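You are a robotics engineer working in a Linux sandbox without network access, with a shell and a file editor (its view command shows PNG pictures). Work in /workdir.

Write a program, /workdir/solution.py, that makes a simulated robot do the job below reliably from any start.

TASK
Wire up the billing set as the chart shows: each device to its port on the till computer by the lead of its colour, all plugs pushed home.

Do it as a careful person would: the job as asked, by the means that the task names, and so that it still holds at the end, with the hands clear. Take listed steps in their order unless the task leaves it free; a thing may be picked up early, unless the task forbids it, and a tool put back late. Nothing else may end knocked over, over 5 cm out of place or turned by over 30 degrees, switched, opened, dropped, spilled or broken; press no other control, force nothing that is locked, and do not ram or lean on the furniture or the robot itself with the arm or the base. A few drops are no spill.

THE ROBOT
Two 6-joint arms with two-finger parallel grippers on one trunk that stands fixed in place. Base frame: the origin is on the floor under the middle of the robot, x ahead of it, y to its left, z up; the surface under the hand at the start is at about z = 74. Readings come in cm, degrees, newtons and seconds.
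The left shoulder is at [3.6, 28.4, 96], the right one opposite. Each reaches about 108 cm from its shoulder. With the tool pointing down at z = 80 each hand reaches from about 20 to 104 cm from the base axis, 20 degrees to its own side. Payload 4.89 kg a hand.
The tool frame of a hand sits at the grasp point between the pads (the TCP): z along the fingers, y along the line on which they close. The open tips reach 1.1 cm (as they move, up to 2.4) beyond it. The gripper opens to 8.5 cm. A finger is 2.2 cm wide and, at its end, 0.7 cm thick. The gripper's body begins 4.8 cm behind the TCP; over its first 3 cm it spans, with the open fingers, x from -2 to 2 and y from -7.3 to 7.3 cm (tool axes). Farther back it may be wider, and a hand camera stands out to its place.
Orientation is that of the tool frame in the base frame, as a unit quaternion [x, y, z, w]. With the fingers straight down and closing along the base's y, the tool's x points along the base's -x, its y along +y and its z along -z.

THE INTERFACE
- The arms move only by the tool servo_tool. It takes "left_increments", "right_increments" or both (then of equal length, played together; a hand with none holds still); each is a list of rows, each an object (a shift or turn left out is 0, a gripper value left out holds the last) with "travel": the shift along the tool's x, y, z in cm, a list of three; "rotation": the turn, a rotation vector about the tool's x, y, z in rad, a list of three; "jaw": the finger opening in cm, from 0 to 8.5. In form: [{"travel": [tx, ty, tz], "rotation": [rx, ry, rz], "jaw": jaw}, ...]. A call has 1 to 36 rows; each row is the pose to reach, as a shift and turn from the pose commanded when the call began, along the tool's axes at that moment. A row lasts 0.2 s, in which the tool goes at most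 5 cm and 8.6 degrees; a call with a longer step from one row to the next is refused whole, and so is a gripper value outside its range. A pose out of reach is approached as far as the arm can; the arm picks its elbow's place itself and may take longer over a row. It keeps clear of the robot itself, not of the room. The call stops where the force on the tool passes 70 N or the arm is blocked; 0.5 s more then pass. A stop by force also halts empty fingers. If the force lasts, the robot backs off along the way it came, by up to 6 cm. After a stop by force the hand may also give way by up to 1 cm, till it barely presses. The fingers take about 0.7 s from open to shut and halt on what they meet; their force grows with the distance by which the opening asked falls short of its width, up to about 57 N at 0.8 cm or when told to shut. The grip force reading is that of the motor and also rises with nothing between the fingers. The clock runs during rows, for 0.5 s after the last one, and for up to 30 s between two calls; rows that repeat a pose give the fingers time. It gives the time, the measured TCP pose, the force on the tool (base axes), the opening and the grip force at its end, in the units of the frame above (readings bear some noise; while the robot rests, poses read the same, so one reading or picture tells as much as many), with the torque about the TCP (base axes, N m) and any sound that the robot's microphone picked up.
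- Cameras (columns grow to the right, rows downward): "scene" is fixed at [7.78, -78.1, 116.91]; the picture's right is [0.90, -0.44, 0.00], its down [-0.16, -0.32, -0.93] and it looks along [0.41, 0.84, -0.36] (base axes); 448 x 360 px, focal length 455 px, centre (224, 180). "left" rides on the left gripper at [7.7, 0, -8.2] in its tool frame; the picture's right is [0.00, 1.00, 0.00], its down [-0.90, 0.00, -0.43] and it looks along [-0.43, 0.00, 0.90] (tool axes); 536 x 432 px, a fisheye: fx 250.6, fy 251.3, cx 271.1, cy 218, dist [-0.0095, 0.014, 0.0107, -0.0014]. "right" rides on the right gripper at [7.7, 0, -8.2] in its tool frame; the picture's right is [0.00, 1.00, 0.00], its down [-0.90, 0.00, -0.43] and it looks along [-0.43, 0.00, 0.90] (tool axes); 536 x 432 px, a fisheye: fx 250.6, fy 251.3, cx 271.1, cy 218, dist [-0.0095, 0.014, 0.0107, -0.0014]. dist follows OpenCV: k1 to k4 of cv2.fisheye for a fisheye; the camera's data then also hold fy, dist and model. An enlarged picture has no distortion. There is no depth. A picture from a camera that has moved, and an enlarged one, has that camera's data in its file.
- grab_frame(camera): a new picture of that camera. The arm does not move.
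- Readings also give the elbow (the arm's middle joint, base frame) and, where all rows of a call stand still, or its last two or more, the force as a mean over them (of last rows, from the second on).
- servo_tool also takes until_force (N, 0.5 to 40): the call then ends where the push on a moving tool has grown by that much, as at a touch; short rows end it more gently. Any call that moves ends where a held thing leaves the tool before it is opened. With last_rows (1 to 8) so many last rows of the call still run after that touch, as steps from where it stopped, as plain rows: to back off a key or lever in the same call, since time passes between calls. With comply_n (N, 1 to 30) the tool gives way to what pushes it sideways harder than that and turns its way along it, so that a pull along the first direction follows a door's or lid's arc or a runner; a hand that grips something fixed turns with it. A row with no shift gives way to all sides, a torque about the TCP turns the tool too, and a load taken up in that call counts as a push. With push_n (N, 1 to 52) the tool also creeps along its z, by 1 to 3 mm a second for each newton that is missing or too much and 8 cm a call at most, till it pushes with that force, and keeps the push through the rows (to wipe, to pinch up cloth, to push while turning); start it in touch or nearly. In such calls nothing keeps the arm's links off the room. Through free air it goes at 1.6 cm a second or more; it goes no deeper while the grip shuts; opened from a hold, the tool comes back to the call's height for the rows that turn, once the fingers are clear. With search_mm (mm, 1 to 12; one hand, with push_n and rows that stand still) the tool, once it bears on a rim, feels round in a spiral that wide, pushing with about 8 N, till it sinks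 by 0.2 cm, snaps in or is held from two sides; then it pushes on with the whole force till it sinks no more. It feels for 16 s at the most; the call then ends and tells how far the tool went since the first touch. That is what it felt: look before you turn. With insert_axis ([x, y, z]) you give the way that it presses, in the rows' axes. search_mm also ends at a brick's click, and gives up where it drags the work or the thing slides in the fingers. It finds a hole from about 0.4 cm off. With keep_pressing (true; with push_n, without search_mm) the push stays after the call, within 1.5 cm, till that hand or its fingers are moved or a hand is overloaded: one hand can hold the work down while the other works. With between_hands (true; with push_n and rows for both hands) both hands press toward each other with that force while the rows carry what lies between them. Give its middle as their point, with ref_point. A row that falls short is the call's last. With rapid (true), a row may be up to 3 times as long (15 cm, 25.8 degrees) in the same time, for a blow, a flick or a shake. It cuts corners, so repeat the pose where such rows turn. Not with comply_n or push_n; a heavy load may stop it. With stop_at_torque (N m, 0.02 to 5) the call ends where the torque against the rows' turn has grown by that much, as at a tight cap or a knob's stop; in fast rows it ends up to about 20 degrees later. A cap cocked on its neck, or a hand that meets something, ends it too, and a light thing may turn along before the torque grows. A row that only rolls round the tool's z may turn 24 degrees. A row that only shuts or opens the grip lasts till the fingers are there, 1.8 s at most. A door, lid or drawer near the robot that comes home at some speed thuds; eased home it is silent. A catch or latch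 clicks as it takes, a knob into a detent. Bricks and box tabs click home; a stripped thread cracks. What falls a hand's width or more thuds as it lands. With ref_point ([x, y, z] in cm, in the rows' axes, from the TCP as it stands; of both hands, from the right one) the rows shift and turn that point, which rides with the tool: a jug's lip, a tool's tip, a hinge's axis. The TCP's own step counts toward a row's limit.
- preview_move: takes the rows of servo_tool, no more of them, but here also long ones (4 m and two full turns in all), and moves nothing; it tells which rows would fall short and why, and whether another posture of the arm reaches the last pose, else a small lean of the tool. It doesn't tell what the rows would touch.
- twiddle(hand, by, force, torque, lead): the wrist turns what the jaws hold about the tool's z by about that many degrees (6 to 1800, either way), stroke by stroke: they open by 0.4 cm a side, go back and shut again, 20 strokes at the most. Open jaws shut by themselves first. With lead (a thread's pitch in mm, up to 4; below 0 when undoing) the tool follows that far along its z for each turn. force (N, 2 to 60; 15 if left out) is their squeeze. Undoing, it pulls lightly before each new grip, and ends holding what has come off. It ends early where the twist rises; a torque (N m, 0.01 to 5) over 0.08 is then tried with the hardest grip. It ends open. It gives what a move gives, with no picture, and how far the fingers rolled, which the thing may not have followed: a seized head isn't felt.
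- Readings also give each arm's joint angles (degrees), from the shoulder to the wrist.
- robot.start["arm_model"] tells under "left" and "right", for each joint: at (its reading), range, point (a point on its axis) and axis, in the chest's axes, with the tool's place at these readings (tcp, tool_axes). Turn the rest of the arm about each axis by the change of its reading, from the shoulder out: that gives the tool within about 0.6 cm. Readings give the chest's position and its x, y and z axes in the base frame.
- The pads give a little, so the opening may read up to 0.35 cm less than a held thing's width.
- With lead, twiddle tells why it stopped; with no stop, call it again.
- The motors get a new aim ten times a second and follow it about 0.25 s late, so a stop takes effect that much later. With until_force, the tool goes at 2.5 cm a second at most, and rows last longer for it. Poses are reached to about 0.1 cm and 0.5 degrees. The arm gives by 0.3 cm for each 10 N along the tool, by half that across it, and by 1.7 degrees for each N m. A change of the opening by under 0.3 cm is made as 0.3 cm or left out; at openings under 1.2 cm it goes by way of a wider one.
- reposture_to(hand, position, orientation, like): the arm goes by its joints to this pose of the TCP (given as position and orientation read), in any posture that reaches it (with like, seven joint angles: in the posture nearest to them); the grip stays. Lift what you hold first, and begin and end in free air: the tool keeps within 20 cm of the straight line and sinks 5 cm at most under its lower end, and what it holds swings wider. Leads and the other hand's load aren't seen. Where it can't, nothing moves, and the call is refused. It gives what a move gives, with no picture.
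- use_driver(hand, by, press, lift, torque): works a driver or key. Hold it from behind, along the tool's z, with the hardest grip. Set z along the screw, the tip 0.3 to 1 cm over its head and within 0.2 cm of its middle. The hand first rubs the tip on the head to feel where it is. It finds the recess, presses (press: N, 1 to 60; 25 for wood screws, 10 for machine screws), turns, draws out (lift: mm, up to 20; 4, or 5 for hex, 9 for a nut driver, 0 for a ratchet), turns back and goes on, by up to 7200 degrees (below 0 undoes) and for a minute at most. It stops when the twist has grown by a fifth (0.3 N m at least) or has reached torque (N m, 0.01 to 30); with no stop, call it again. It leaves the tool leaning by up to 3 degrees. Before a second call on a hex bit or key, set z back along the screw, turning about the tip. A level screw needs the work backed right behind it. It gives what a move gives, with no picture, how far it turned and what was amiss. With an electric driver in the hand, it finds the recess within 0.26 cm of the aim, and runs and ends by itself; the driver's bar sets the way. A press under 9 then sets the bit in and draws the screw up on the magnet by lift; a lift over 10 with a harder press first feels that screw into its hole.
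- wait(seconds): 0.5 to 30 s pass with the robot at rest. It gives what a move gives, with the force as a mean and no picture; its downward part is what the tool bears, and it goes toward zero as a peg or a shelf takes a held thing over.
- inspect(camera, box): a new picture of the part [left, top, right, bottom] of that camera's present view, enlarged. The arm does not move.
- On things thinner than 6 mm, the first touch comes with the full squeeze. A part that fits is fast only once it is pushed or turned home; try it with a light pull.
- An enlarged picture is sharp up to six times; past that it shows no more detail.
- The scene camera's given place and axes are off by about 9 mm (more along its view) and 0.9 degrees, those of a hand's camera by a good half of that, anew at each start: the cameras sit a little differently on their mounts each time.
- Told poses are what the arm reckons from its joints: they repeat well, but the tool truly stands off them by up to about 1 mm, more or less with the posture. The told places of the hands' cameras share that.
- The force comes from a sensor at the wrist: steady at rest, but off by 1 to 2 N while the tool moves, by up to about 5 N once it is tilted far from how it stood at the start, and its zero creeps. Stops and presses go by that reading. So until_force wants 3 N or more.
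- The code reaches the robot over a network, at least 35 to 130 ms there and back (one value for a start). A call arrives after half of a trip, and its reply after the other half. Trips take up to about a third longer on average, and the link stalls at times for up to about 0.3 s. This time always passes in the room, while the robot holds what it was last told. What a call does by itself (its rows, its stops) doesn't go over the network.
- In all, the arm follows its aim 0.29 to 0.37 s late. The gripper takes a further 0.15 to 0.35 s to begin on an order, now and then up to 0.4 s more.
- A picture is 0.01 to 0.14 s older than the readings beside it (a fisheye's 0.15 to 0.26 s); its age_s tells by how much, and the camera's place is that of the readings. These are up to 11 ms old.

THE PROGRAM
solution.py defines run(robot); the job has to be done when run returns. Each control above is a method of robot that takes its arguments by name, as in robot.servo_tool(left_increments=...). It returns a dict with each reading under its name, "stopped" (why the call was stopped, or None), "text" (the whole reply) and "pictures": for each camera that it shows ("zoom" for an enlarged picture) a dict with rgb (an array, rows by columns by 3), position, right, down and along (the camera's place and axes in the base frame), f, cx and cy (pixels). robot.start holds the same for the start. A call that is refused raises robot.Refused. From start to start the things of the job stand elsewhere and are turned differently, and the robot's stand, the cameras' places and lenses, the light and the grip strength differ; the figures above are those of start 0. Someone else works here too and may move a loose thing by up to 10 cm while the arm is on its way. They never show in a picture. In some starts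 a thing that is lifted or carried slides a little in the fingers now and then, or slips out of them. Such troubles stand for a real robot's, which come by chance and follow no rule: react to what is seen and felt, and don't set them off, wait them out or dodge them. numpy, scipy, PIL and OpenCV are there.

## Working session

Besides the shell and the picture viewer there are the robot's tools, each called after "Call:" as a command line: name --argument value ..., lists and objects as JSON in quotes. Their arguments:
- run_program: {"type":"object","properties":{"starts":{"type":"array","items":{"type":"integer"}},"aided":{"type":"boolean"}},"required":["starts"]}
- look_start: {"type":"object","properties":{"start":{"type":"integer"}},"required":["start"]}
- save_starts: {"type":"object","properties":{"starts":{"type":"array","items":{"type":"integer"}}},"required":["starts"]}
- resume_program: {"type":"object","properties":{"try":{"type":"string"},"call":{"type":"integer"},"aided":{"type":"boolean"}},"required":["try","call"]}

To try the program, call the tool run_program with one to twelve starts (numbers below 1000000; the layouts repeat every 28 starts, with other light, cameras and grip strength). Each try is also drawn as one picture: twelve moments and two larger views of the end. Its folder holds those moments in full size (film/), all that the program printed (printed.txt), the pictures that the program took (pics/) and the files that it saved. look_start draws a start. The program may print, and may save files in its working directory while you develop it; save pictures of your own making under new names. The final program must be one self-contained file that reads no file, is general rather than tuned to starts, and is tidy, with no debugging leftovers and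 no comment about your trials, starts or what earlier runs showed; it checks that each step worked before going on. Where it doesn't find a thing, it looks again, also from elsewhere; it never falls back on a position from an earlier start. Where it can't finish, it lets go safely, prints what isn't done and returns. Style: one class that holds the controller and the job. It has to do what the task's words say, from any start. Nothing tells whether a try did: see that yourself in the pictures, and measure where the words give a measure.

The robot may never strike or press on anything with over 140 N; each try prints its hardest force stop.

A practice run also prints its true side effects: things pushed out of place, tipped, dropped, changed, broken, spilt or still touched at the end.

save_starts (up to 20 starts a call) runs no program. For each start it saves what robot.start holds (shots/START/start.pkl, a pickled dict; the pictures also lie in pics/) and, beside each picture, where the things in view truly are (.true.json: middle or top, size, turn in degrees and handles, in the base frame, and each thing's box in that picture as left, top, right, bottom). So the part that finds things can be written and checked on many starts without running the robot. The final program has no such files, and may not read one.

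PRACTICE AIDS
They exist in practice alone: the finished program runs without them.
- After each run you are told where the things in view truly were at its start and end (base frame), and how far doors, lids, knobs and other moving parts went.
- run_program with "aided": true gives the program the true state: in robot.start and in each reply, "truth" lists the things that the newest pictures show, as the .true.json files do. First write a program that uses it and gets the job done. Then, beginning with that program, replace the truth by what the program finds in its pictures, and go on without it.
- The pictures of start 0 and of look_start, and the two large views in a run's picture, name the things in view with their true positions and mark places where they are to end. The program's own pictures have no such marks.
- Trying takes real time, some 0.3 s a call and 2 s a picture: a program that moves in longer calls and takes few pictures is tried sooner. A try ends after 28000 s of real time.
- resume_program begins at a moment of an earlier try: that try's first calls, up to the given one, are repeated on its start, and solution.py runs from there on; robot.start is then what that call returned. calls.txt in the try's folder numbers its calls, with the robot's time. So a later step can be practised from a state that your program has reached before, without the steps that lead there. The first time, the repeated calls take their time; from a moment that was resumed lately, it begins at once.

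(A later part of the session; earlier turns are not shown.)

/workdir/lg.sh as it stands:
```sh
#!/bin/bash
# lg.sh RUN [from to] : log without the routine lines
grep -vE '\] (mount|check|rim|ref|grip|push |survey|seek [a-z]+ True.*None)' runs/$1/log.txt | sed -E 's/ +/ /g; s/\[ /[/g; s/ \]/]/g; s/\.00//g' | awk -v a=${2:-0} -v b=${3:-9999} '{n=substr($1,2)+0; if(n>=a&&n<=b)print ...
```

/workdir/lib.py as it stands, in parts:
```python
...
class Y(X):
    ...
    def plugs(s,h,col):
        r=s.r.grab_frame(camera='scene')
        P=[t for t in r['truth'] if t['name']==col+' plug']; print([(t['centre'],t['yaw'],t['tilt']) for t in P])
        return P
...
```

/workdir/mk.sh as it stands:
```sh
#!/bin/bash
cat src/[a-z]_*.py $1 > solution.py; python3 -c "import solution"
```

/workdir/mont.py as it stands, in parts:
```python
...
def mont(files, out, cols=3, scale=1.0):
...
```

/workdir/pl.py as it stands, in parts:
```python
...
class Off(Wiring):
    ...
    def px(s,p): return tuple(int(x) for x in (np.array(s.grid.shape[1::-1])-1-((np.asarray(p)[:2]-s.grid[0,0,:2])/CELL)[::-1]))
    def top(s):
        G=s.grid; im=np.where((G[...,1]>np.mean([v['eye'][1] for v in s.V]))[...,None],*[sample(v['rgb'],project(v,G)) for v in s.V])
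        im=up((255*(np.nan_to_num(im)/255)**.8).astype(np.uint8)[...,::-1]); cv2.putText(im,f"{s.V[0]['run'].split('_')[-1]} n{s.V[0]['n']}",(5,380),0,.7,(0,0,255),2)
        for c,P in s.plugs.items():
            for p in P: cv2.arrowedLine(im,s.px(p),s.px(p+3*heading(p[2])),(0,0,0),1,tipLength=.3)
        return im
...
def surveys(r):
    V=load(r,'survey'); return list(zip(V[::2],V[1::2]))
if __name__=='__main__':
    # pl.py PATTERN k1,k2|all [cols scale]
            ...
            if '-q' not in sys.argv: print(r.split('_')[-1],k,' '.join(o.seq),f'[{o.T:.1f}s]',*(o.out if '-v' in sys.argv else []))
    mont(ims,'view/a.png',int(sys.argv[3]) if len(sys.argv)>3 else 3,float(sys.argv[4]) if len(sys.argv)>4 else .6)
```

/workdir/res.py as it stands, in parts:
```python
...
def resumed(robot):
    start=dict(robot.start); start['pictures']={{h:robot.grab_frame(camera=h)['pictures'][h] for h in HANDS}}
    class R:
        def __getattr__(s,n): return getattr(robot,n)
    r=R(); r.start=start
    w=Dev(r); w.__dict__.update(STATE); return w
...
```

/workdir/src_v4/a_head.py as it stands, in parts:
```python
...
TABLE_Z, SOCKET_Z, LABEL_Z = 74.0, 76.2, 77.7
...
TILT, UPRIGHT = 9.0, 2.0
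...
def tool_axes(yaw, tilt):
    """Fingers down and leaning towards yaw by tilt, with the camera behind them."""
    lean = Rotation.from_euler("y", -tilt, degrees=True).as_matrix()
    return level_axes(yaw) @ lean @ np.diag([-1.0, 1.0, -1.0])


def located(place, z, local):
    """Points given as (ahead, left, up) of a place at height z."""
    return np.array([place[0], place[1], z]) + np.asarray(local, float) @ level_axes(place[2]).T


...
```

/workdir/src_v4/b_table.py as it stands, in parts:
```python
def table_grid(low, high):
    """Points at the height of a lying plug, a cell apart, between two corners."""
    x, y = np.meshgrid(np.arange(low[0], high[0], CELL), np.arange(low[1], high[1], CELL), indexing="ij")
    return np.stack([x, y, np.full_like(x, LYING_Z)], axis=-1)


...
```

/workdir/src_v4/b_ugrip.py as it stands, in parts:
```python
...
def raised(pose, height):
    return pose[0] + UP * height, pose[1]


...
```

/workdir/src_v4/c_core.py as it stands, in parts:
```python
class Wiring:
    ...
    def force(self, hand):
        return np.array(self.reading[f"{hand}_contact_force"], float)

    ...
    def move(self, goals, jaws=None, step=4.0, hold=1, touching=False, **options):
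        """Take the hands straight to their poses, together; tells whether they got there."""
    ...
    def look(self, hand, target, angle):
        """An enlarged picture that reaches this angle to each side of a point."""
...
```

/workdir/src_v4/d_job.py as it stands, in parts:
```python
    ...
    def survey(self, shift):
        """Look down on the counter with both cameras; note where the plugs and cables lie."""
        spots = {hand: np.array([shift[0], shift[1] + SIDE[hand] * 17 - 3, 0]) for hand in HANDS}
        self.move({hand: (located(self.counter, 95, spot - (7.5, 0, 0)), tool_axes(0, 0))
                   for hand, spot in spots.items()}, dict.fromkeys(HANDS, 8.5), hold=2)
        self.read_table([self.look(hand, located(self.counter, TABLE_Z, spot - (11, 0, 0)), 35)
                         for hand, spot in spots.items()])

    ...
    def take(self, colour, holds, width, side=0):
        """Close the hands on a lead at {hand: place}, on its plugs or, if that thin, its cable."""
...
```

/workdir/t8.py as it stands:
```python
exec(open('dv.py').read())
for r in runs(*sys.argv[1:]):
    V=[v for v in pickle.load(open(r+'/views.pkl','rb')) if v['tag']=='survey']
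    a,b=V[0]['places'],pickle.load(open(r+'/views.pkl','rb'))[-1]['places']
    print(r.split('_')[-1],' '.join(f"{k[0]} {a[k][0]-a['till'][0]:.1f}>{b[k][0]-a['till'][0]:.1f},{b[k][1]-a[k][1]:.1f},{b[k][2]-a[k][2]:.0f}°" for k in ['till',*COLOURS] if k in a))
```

```bash
cd /workdir && cat > sq.py <<'EOF'
import glob,re,sys
for r in sorted(sum((glob.glob('runs/'+p) for p in sys.argv[1:]),[]),key=lambda r:(int(r.split('start')[-1])%28,r)):
    done=set(); seq=[]
    for l in open(r+'/log.txt'):
        w=l.split()
        if len(w)<3: continue
        if w[2]=='lift':
            cov=re.findall(r'[a-z]+',' '.join(w[4:]).split(')')[0]); cov=[c for c in cov if c in('red','blue','white','green','yellow')]
            seq.append(w[3][0].upper()+''.join(('v' if c in done else '^')+c[0] for c in cov)+(w[-1][:3] if w[-1][0] in '123456789' else '')); done.add(w[3])
        elif w[2]=='tug': seq.append('T'+w[3][0]+('~' if ' 0.40 ' in l else '/' if re.search(r'0 -?1 \[',l) else '')+'@'+w[0][1:])
        elif w[2] in('LAY','NOT','NO','LOST','CHECK','PUSH','CRASH','SLID'): seq.append(w[2].lower()+'@'+w[0][1:])
        elif w[2]=='grasp' and '()' not in l: seq.append('miss@'+w[0][1:])
        elif w[2]=='END': seq.append('='+w[3])
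    n=int(r.split('start')[-1]); print(f'{r[5:8]}:{n}({n%28})',' '.join(seq)[:330])
EOF
python3 sq.py '021*'; python3 t8.py '021*' | cut -c1-170
```

```text
021:30(2) Tb/@27 Tg@47 Tw@68 Tg@89 Tb~@110 Tb@130 G^b push@195 Bvg slid@236 slid@238 Wvbvg2.8 Y R =10
021:32(4) Tg/@27 Tb~@47 W^g Tg/@120 Tg@140 Tg@161 Tg/@182 Bvw1.8 lost@212 Tg@238 Tg/@259 Tg@279 Tg@300 Tg/@321 Tg@341 Tg@362 Tg/@383 B^g Gvbvw^y lost@452 Y Rvgvy miss@589 Tg~@600 miss@625 Tg~@636 not@658 Tg~@666 miss@691 Tg~@702 Tg~@722 Tg/@742 =9
021:33(5) Tg@27 Tb~@48 Tb~@70 Tb~@90 W Tb/@168 Ty@188 Bvw1.8 slid@240 slid@242 Tg~@264 Tg~@284 Ty@304 Gvbvw3.6 slid@358 push@369 slid@372 Y Tr~@451 Tr/@471 R =10
021:34(6) Tg@27 Tb@48 Tw@69 Tb@90 Tw@111 Tw~@132 G Bvg Tw/@271 Wvg Y R =10
021:36(8) Tg/@27 Ty@47 Tw@68 B^y Tg~@140 Gvb2.6 push@203 Y Wvy R =10
021:38(10) Tg@27 Tg@48 Tg/@69 B^g G Wvbvg2.8 Y Tr@288 R =10
021:39(11) Tb~@27 Tb~@47 Tb~@67 Ty@87 B^g G^w Wvbvg2.8 Y R =10
021:42(14) Tb~@27 Tb/@47 G^b^w Tb@120 Bvg Wvbvg2.8 Y R =10
021:43(15) Tb@27 Tb/@48 W Tg~@121 Tg~@141 Tg@161 Bvw1.8 Tg~@236 Tg~@256 Tg/@276 Tg~@296 Tg~@316 Gvw1.8 Y R =10
021:45(17) Tb/@27 Tg@47 Tg@68 Tg@89 Tg@110 Tb@131 Tg/@152 G^b W^b Tb/@263 no@283 Bvwvg R Ty@393 Y no@465 not@475 not@485 no@493 not@503 not@513 no@521 not@531 not@541 no@549 not@559 not@569 no@577 not@587 not@597 =9
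021:50(22) G Tb~@78 Wvg Bvwvg3.6 Y R =10
021:51(23) Tb@27 G^b W^bvg Ty~@156 Tb@176 Tb@197 Tb~@218 Tb~@238 Tb~@258 Bvwvg3.6 not@311 Tr@319 Yvb Tb~@403 not@447 Tb~@469 Tb~@509 Tb~@552 =7
start30 t 0.0>0.5,0.4,0° r 3.1>3.2,0.0,-0° b 0.1>-0.1,1.6,-3° w 0.5>0.6,-0.0,-0° g 3.1>3.2,-0.0,0° y 1.0>1.2,0.0,0°
start32 t 0.0>-0.0,-0.1,0° r 3.0>3.2,-0.0,0° b -0.6>-0.5,1.5,-5° w -1.4>0.6,0.1,-0° g 3.0>3.0,-0.0,0° y 1.0>1.1,0.0,0°
start33 t 0.0>0.1,0.1,0° r 3.0>3.1,-0.0,-1° b -1.9>-1.9,1.9,-5° w -2.7>-0.3,-0.2,-0° g 3.0>3.1,-0.0,0° y 1.0>1.0,-0.0,-1°
start34 t 0.0>0.5,-0.0,0° r 2.8>2.9,0.0,-0° b -3.1>-0.6,2.2,-6° w -0.0>0.6,-0.0,0° g 3.2>3.3,-0.0,-0° y 1.2>1.3,-0.0,0°
start36 t 0.0>-0.1,-0.0,0° r 3.0>3.1,-0.0,-0° b -0.0>-0.2,1.5,-4° w -0.7>0.7,0.0,-0° g 3.1>3.2,-0.0,0° y 1.1>1.2,-0.0,0°
start38 t 0.0>0.2,-0.0,0° r 3.0>3.0,-0.0,0° b -3.6>-3.3,1.2,-3° w 0.5>0.6,0.0,-1° g 2.9>3.1,-0.0,0° y 0.9>1.1,-0.0,-0°
start39 t 0.0>-0.0,0.1,0° r 1.2>3.2,-0.1,-1° b -2.5>-0.3,1.3,-2° w -1.5>0.6,-0.1,1° g 3.0>3.1,0.0,-0° y -3.8>-1.2,0.1,-0°
start42 t 0.0>0.6,0.1,0° r 1.5>3.1,0.2,-2° b -2.4>-0.1,1.5,-5° w 0.6>0.7,-0.0,0° g 3.1>3.2,0.0,-0° y 1.1>1.2,-0.0,-0°
start43 t 0.0>0.5,-0.0,0° r 3.1>3.2,-0.0,0° b -1.0>-0.1,2.0,-1° w -1.3>0.5,0.1,-0° g 3.0>3.0,-0.0,-1° y 1.0>1.0,-0.0,-0°
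start45 t 0.0>0.3,0.0,0° r 3.1>3.1,0.0,-1° b -0.8>-0.8,2.0,-5° w -2.9>0.5,0.0,-0° g 3.0>2.9,0.0,0° y 1.0>1.0,0.1,-0°
start50 t 0.0>0.5,0.0,0° r 3.0>3.0,-0.0,0° b -3.8>-0.6,1.7,-5° w 0.5>0.6,0.0,-0° g 3.0>3.1,0.0,-1° y 1.0>1.1,0.0,1°
start51 t 0.0>0.0,0.2,0° r 3.2>3.3,-0.0,0° b -1.1>-1.1,0.0,-1° w -1.2>-1.2,6.0,20° g 3.0>3.0,0.0,-1° y 1.0>0.7,1.4,-7°
```

```bash
cd /workdir && cat > sh.py <<'EOF'
"""sh.py RUN from to [cols scale]: surveys with the logged tugs"""
exec(open('pl.py').read().split("if __name__")[0])
r='runs/'+sys.argv[1]; lo,hi=int(sys.argv[2]),int(sys.argv[3]); L=open(r+'/log.txt').read().split('\n'); ims=[]
S=surveys(r)
for k,(a,b) in enumerate(S):
    if not lo<=a['n']<=hi: continue
    o=Off.__new__(Off); o.V=(a,b); o.plugs={}; o.grid=table_grid(a['counter'][:2]-(31,38),a['counter'][:2]+(8,34.5)); im=o.top()
    nxt=S[k+1][0]['n'] if k+1<len(S) else 1e9; txt=[]
    for l in L:
        w=l.split()
        if len(w)>2 and l[0]=='[' and a['n']<int(w[0][1:])<nxt:
            if w[2]=='tug':
                p,t=[np.array(x.split(),float) for x in re.findall(r'\[([-\d. ]+)\]',l)]
                cv2.arrowedLine(im,o.px(p),o.px(t),(255,0,255),2,tipLength=.15); txt.append('T'+w[3][0]+('('+''.join(x[0] for x in re.findall('[a-z]+',re.search(r'\((.*?)\)',l).group(1)))+')'))
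            if w[2]=='order': txt.append(w[3])
            if w[2] in('lift','LAY','NOT','NO','LOST'): txt.append(w[2]+' '+w[3][:5])
    cv2.putText(im,' '.join(txt),(5,22),0,.8,(0,255,255),2); ims.append(im)
mont(ims,'view/a.png',int(sys.argv[4]) if len(sys.argv)>4 else 4,float(sys.argv[5]) if len(sys.argv)>5 else .55)
EOF
python3 sh.py 021_start45 0 470
```

```text
(no output)
```

View /workdir/view/a.png

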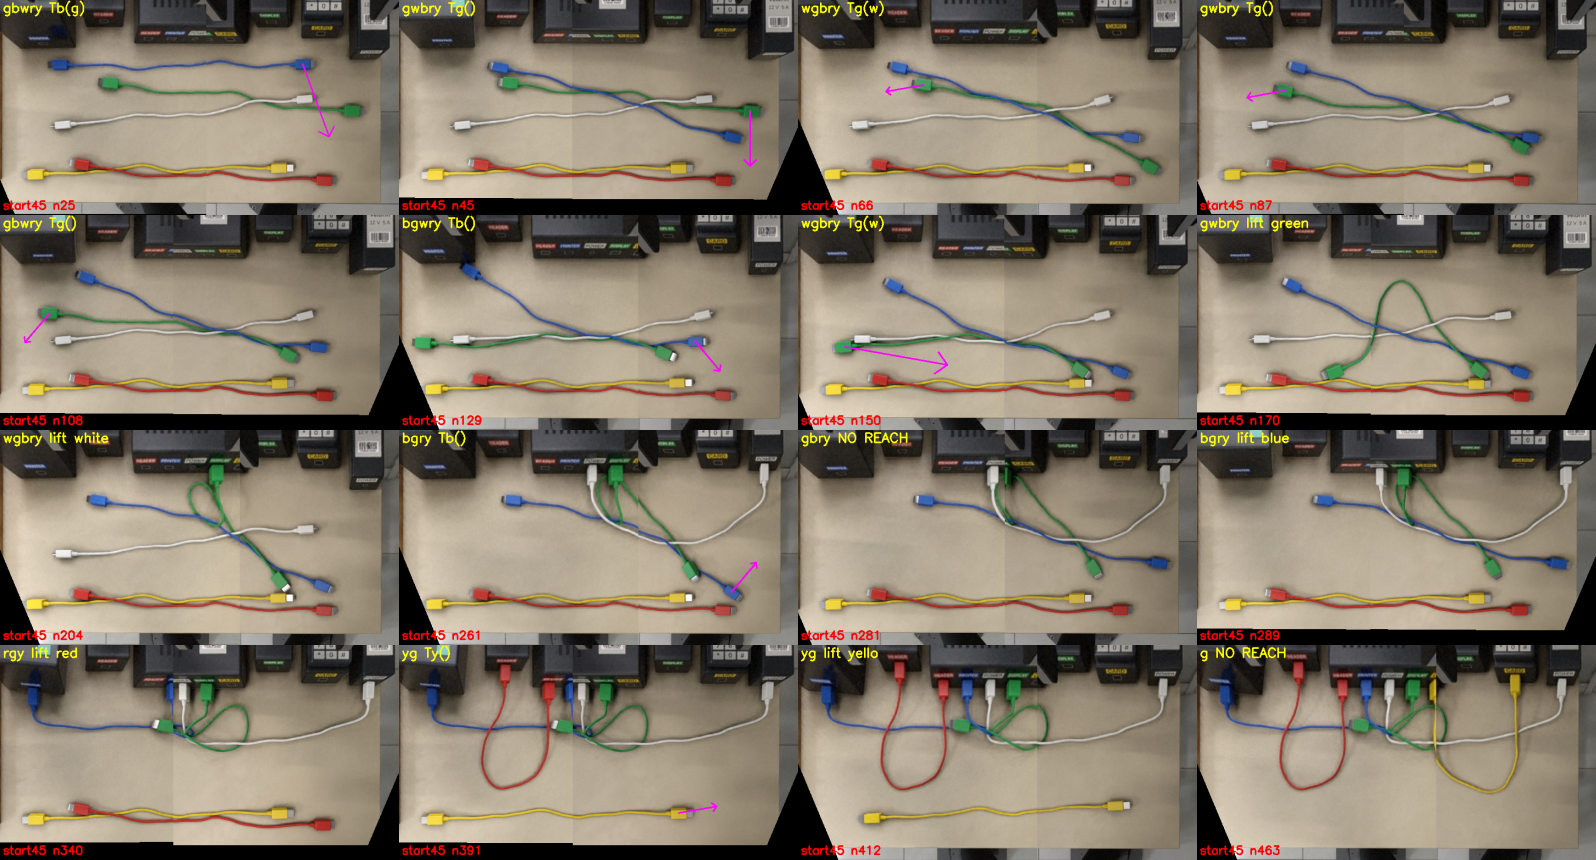

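```bash
cd /workdir && python3 sh.py 021_start51 0 450; cp view/a.png view/p1.png; python3 sh.py 021_start32 0 520 5 .46
```

```text
(no output)
```

View /workdir/view/p1.png

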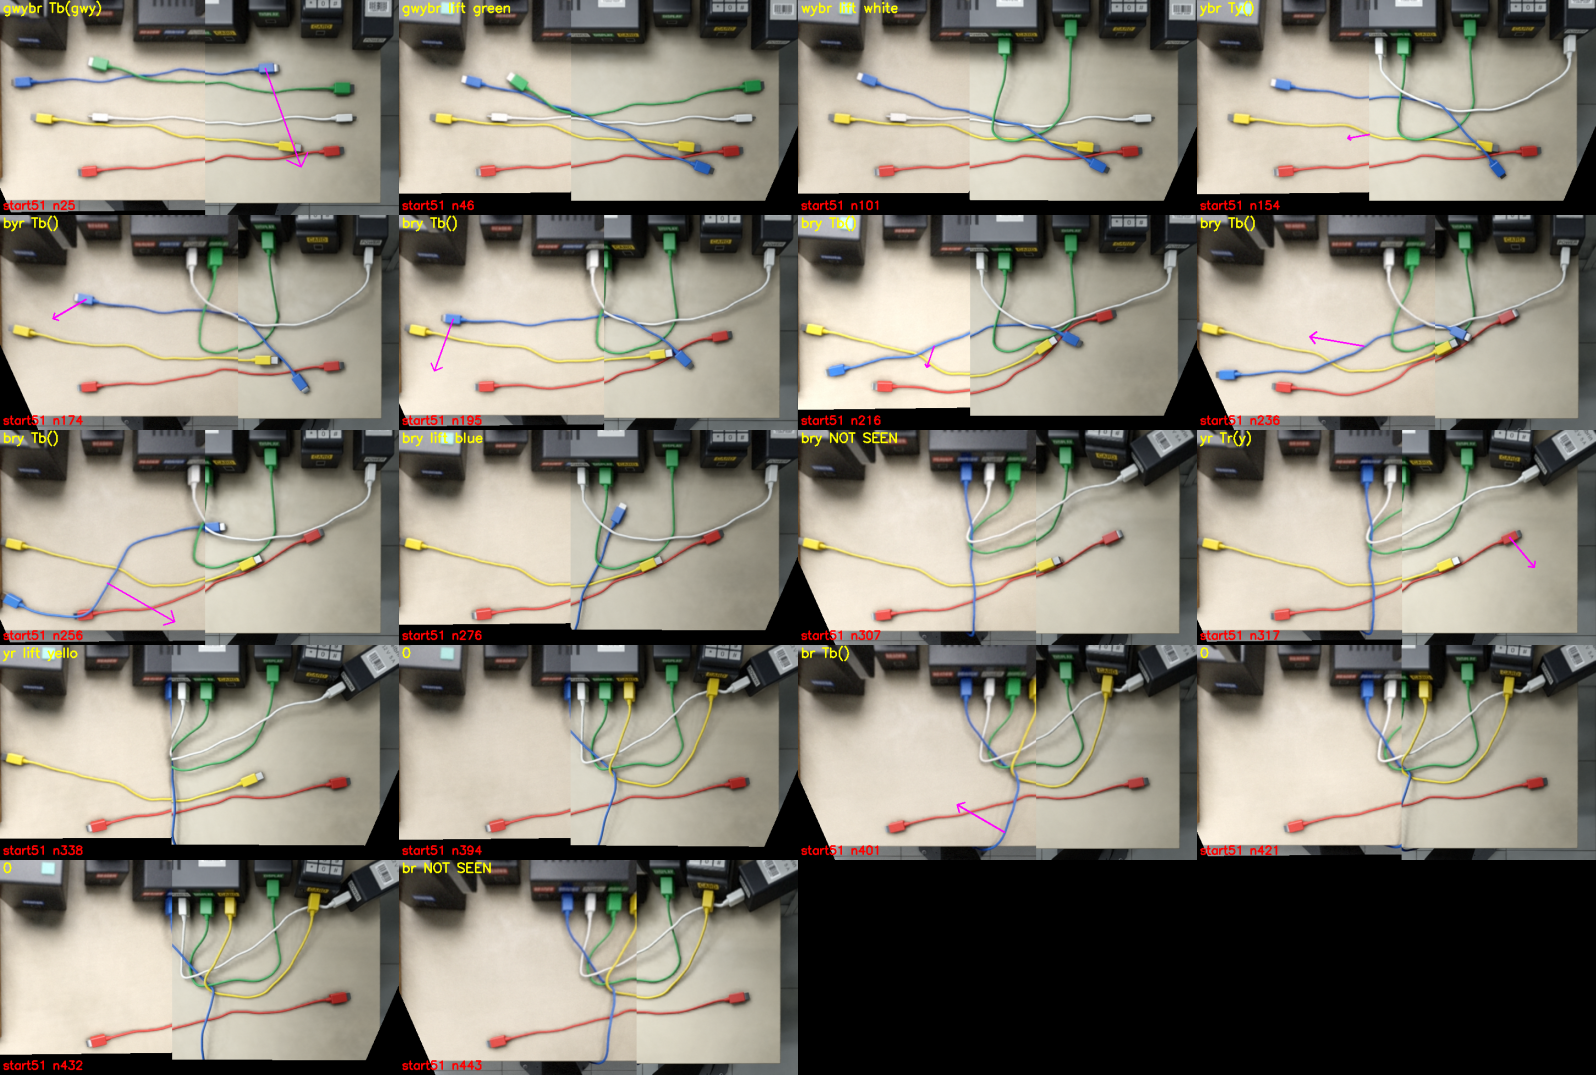

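View /workdir/view/a.png

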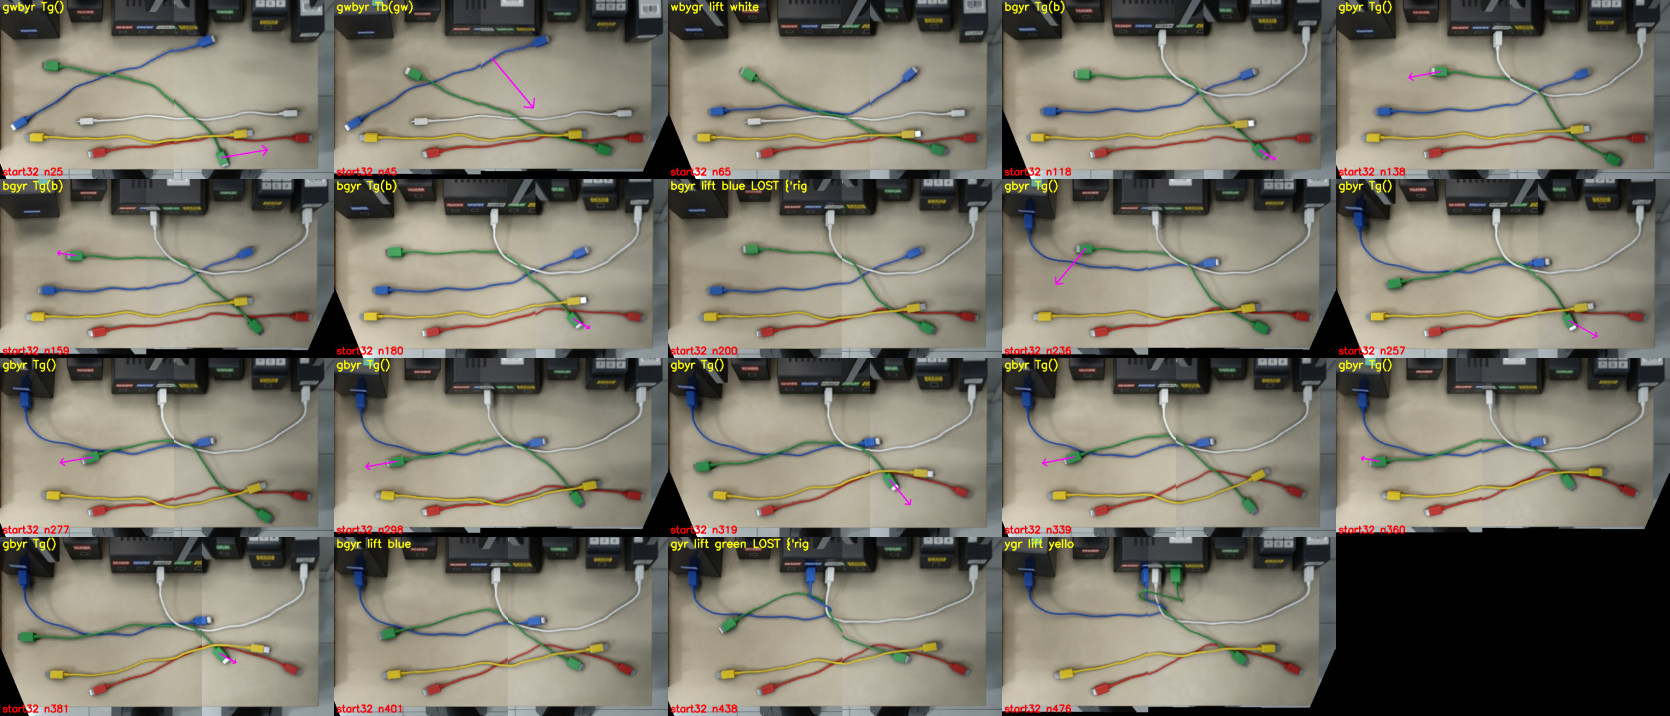

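```bash
cd /workdir && W=150 ./lg.sh 021_start50 70 80; W=150 ./lg.sh 018_start23 180 192; cat > b_haul.py <<'EOF'
def run(robot):
    w=resumed(robot); w.survey((0,0)); C=w.counter; colour='blue'
    def tr():
        w.robot.grab_frame(camera='scene')
        return [(round(C[0]-t['centre'][0],1),round(t['centre'][1]-C[1],1),round(t['centre'][2]-74,1),round(t['yaw']),round(t['tilt'])) for t in w.robot.truth if t['name']==colour+' plug']
    print(tr())
    if not w.take(colour,{'left':w.plugs[colour][0]},1.7): 
        p=w.plugs[colour][0]; print('no take',p); return
    w.move({'left':raised(w.aim['left'],3.5)})
    w.move({'right':(located(C,97,[-16,-14,0]),tool_axes(0,0))},{'right':8.5})
    f0=w.force('left')
    for d,y,h in ((15,30,4),(19,31,6),(19,31,12),(19,31,18),(19,31,23),(19,31,27),(19,31,31),(19,31,34)):
        ok=w.move({'left':(np.array([C[0]-d,C[1]+y,76.4+h]),tool_axes(100,TILT))},step=.5,hold=2,until_force=4)
        w.look('right',located(C,TABLE_Z,[-9,-5,0]),35)
        print(d,y,h,ok,w.force('left')-f0,str(tr()).replace('np.float64',''))
EOF
python3 res.py 021_start50 73 b_haul.py
```

```text
[77 100s] order bwyr 2.03 {b:1.33 w:0 y:0.12} {b:g w:g}
[78 100s] tug blue () 9.54 left [51.29 6.22 -71.57] 0.40 0 [45.93 10.72 -71.57]
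[188 242s] order br 10.11 {b:1.33} {b:wy w:y g:wy}
[189 242s] tug blue 5.25 right [47. -13.65 -87.] 1.70 [37.5 -30.1 -96.39]
```

Call:
resume_program --try "021_start50" --call 73 --aided true

```text
start 50: the program ran to its end; ended at 139 s after 39 calls; force stops 0; side effects: bw blue lead a is still touched; picture: runs/022_start50/film.png
truly, at the start (base frame, cm): blue lead middle [52.7, 0.1, 74.3]; blue plug middle [49.4, 22.0, 74.5], turned 9.0 degrees; blue plug middle [56.0, -21.7, 74.5], turned -171.0 degrees; red lead middle [36.9, -12.7, 74.3]; red plug middle [35.0, 9.4, 74.5], turned 5.0 degrees; red plug middle [38.9, -34.7, 74.5], turned -175.0 degrees; green lead middle [52.1, -11.6, 74.3]; green plug middle [52.5, 10.5, 74.6], turned 0.0 degrees; green plug middle [51.9, -33.7, 74.6], turned 179.0 degrees; yellow lead middle [41.4, 2.0, 74.3]; yellow plug middle [39.7, 24.2, 74.7], turned 4.0 degrees; yellow plug middle [43.1, -20.2, 74.7], turned -176.0 degrees; white lead middle [45.4, -8.3, 74.3]; white plug middle [43.5, 13.7, 74.6], turned 5.0 degrees; white plug middle [47.2, -30.4, 74.6], turned -175.0 degrees; receipt printer middle [63.9, 21.4, 79.3], turned -92.0 degrees
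truly, at the end (base frame, cm): blue lead middle [45.3, 14.1, 92.8]; blue plug middle [42.3, 26.9, 108.2], turned 10.0 degrees; blue plug middle [49.1, 1.9, 75.4], turned -162.0 degrees; red lead middle [36.9, -12.7, 74.3]; red plug middle [35.0, 9.4, 74.5], turned 5.0 degrees; red plug middle [38.9, -34.7, 74.5], turned -175.0 degrees; green lead middle [50.3, -15.6, 75.1]; green plug middle [60.1, -8.8, 76.2], turned -90.0 degrees; green plug middle [63.1, -19.9, 76.2], turned -89.0 degrees; yellow lead middle [41.4, 2.0, 74.3]; yellow plug middle [39.7, 24.3, 74.7], turned 4.0 degrees; yellow plug middle [43.1, -20.2, 74.7], turned -176.0 degrees; white lead middle [45.4, -8.3, 74.3]; white plug middle [43.5, 13.7, 74.6], turned 5.0 degrees; white plug middle [47.2, -30.4, 74.6], turned -175.0 degrees; price display middle [69.3, -19.9, 83.0], turned -90.0 degrees
[(np.float64(12.1), np.float64(26.8), 0.5, 9, 90), (np.float64(5.5), np.float64(-16.9), 0.5, -171, 90)]
15 30 4 True [0.3 0.6 0.2] [((15.2), (30.6), 4.3, 10, 90), ((6.3), (-12.3), 0.5, -169, 90)]
19 31 6 True [ 0.4  0.2 -0.1] [((19.1), (31.7), 6.2, 10, 90), ((6.8), (-10.0), 0.5, -164, 90)]
19 31 12 True [ 0.   0.5 -0.4] [((19.2), (31.7), 12.2, 10, 90), ((7.5), (-8.2), 0.5, -162, 90)]
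19 31 18 True [0.1 0.3 0.5] [((19.1), (31.6), 18.3, 10, 90), ((8.5), (-5.5), 0.5, -162, 90)]
19 31 23 True [0.2 0.6 0.1] [((19.1), (31.6), 23.2, 10, 90), ((9.4), (-2.5), 0.7, -162, 86)]
19 31 27 True [0.6 0.1 0.1] [((19.2), (31.6), 27.3, 10, 90), ((10.2), (0.1), 0.9, -162, 75)]
19 31 31 True [-0.4  0.4 -0.4] [((19.2), (31.7), 31.2, 10, 90), ((11.4), (3.7), 1.1, -162, 65)]
19 31 34 True [ 0.   0.6 -0.2] [((19.2), (31.7), 34.2, 10, 90), ((12.4), (6.7), 1.4, -162, 55)]
```

```bash
cd /workdir && W=220 ./lg.sh 021_start32 200 236 | head -8; W=220 ./lg.sh 021_start32 440 470 | head; grep -n "^21[0-3] \|^45[0-3] " runs/021_start32/calls.txt
```

```text
[201 297s] order bgyr 1.67 {b:0.30 g:2 y:0.12} {r:y b:w w:g g:wy}
[211 307s] lift blue (white) 1.80
[212 308s] LOST {'right'} lift_out
[212 308s] SHORT lift_out row 2 (right hand): the held thing left the tool; the commanded {left:([0.02 -0.01 -0.02] [-0.1 0.5 -0.8]) right:([0.01 -0.03 -0.07] [0.4 -0.3 0.])}
[233 338s] seek blue True 0.93 [55.85 33.26 -3.58] 0.01 [56.38 33.59 1.6]
[447 631s] grasp green () {left:(2 77.03) right:(2.03 77.05)}
[449 631s] lift green (blue white yellow) 0
[451 634s] SHORT lift_out row 2 (right hand): the force on the tool changed by as much as {left:([-7.84 2.75 -0.03] [0.2 0. -0.5]) right:([-1.55 -2.9 -0.03] [-0.5 1.1 0.9])}
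[452 635s] LOST {'right'} lift_out
[452 635s] SHORT lift_out row 2 (right hand): the held thing left the tool; the commanded {left:([0.05 0.03 -0.07] [-0.3 -0.3 -1.1]) right:([-0.09 0.13 -0.03] [-0.3 -0.3 0.6])}
210:210 307.0 s inspect
211:211 307.1 s inspect
212:212 308.4 s servo_tool
213:213 309.3 s servo_tool
450:450 632.3 s servo_tool
451:451 633.8 s servo_tool
452:452 635.0 s servo_tool
453:453 635.9 s servo_tool
```

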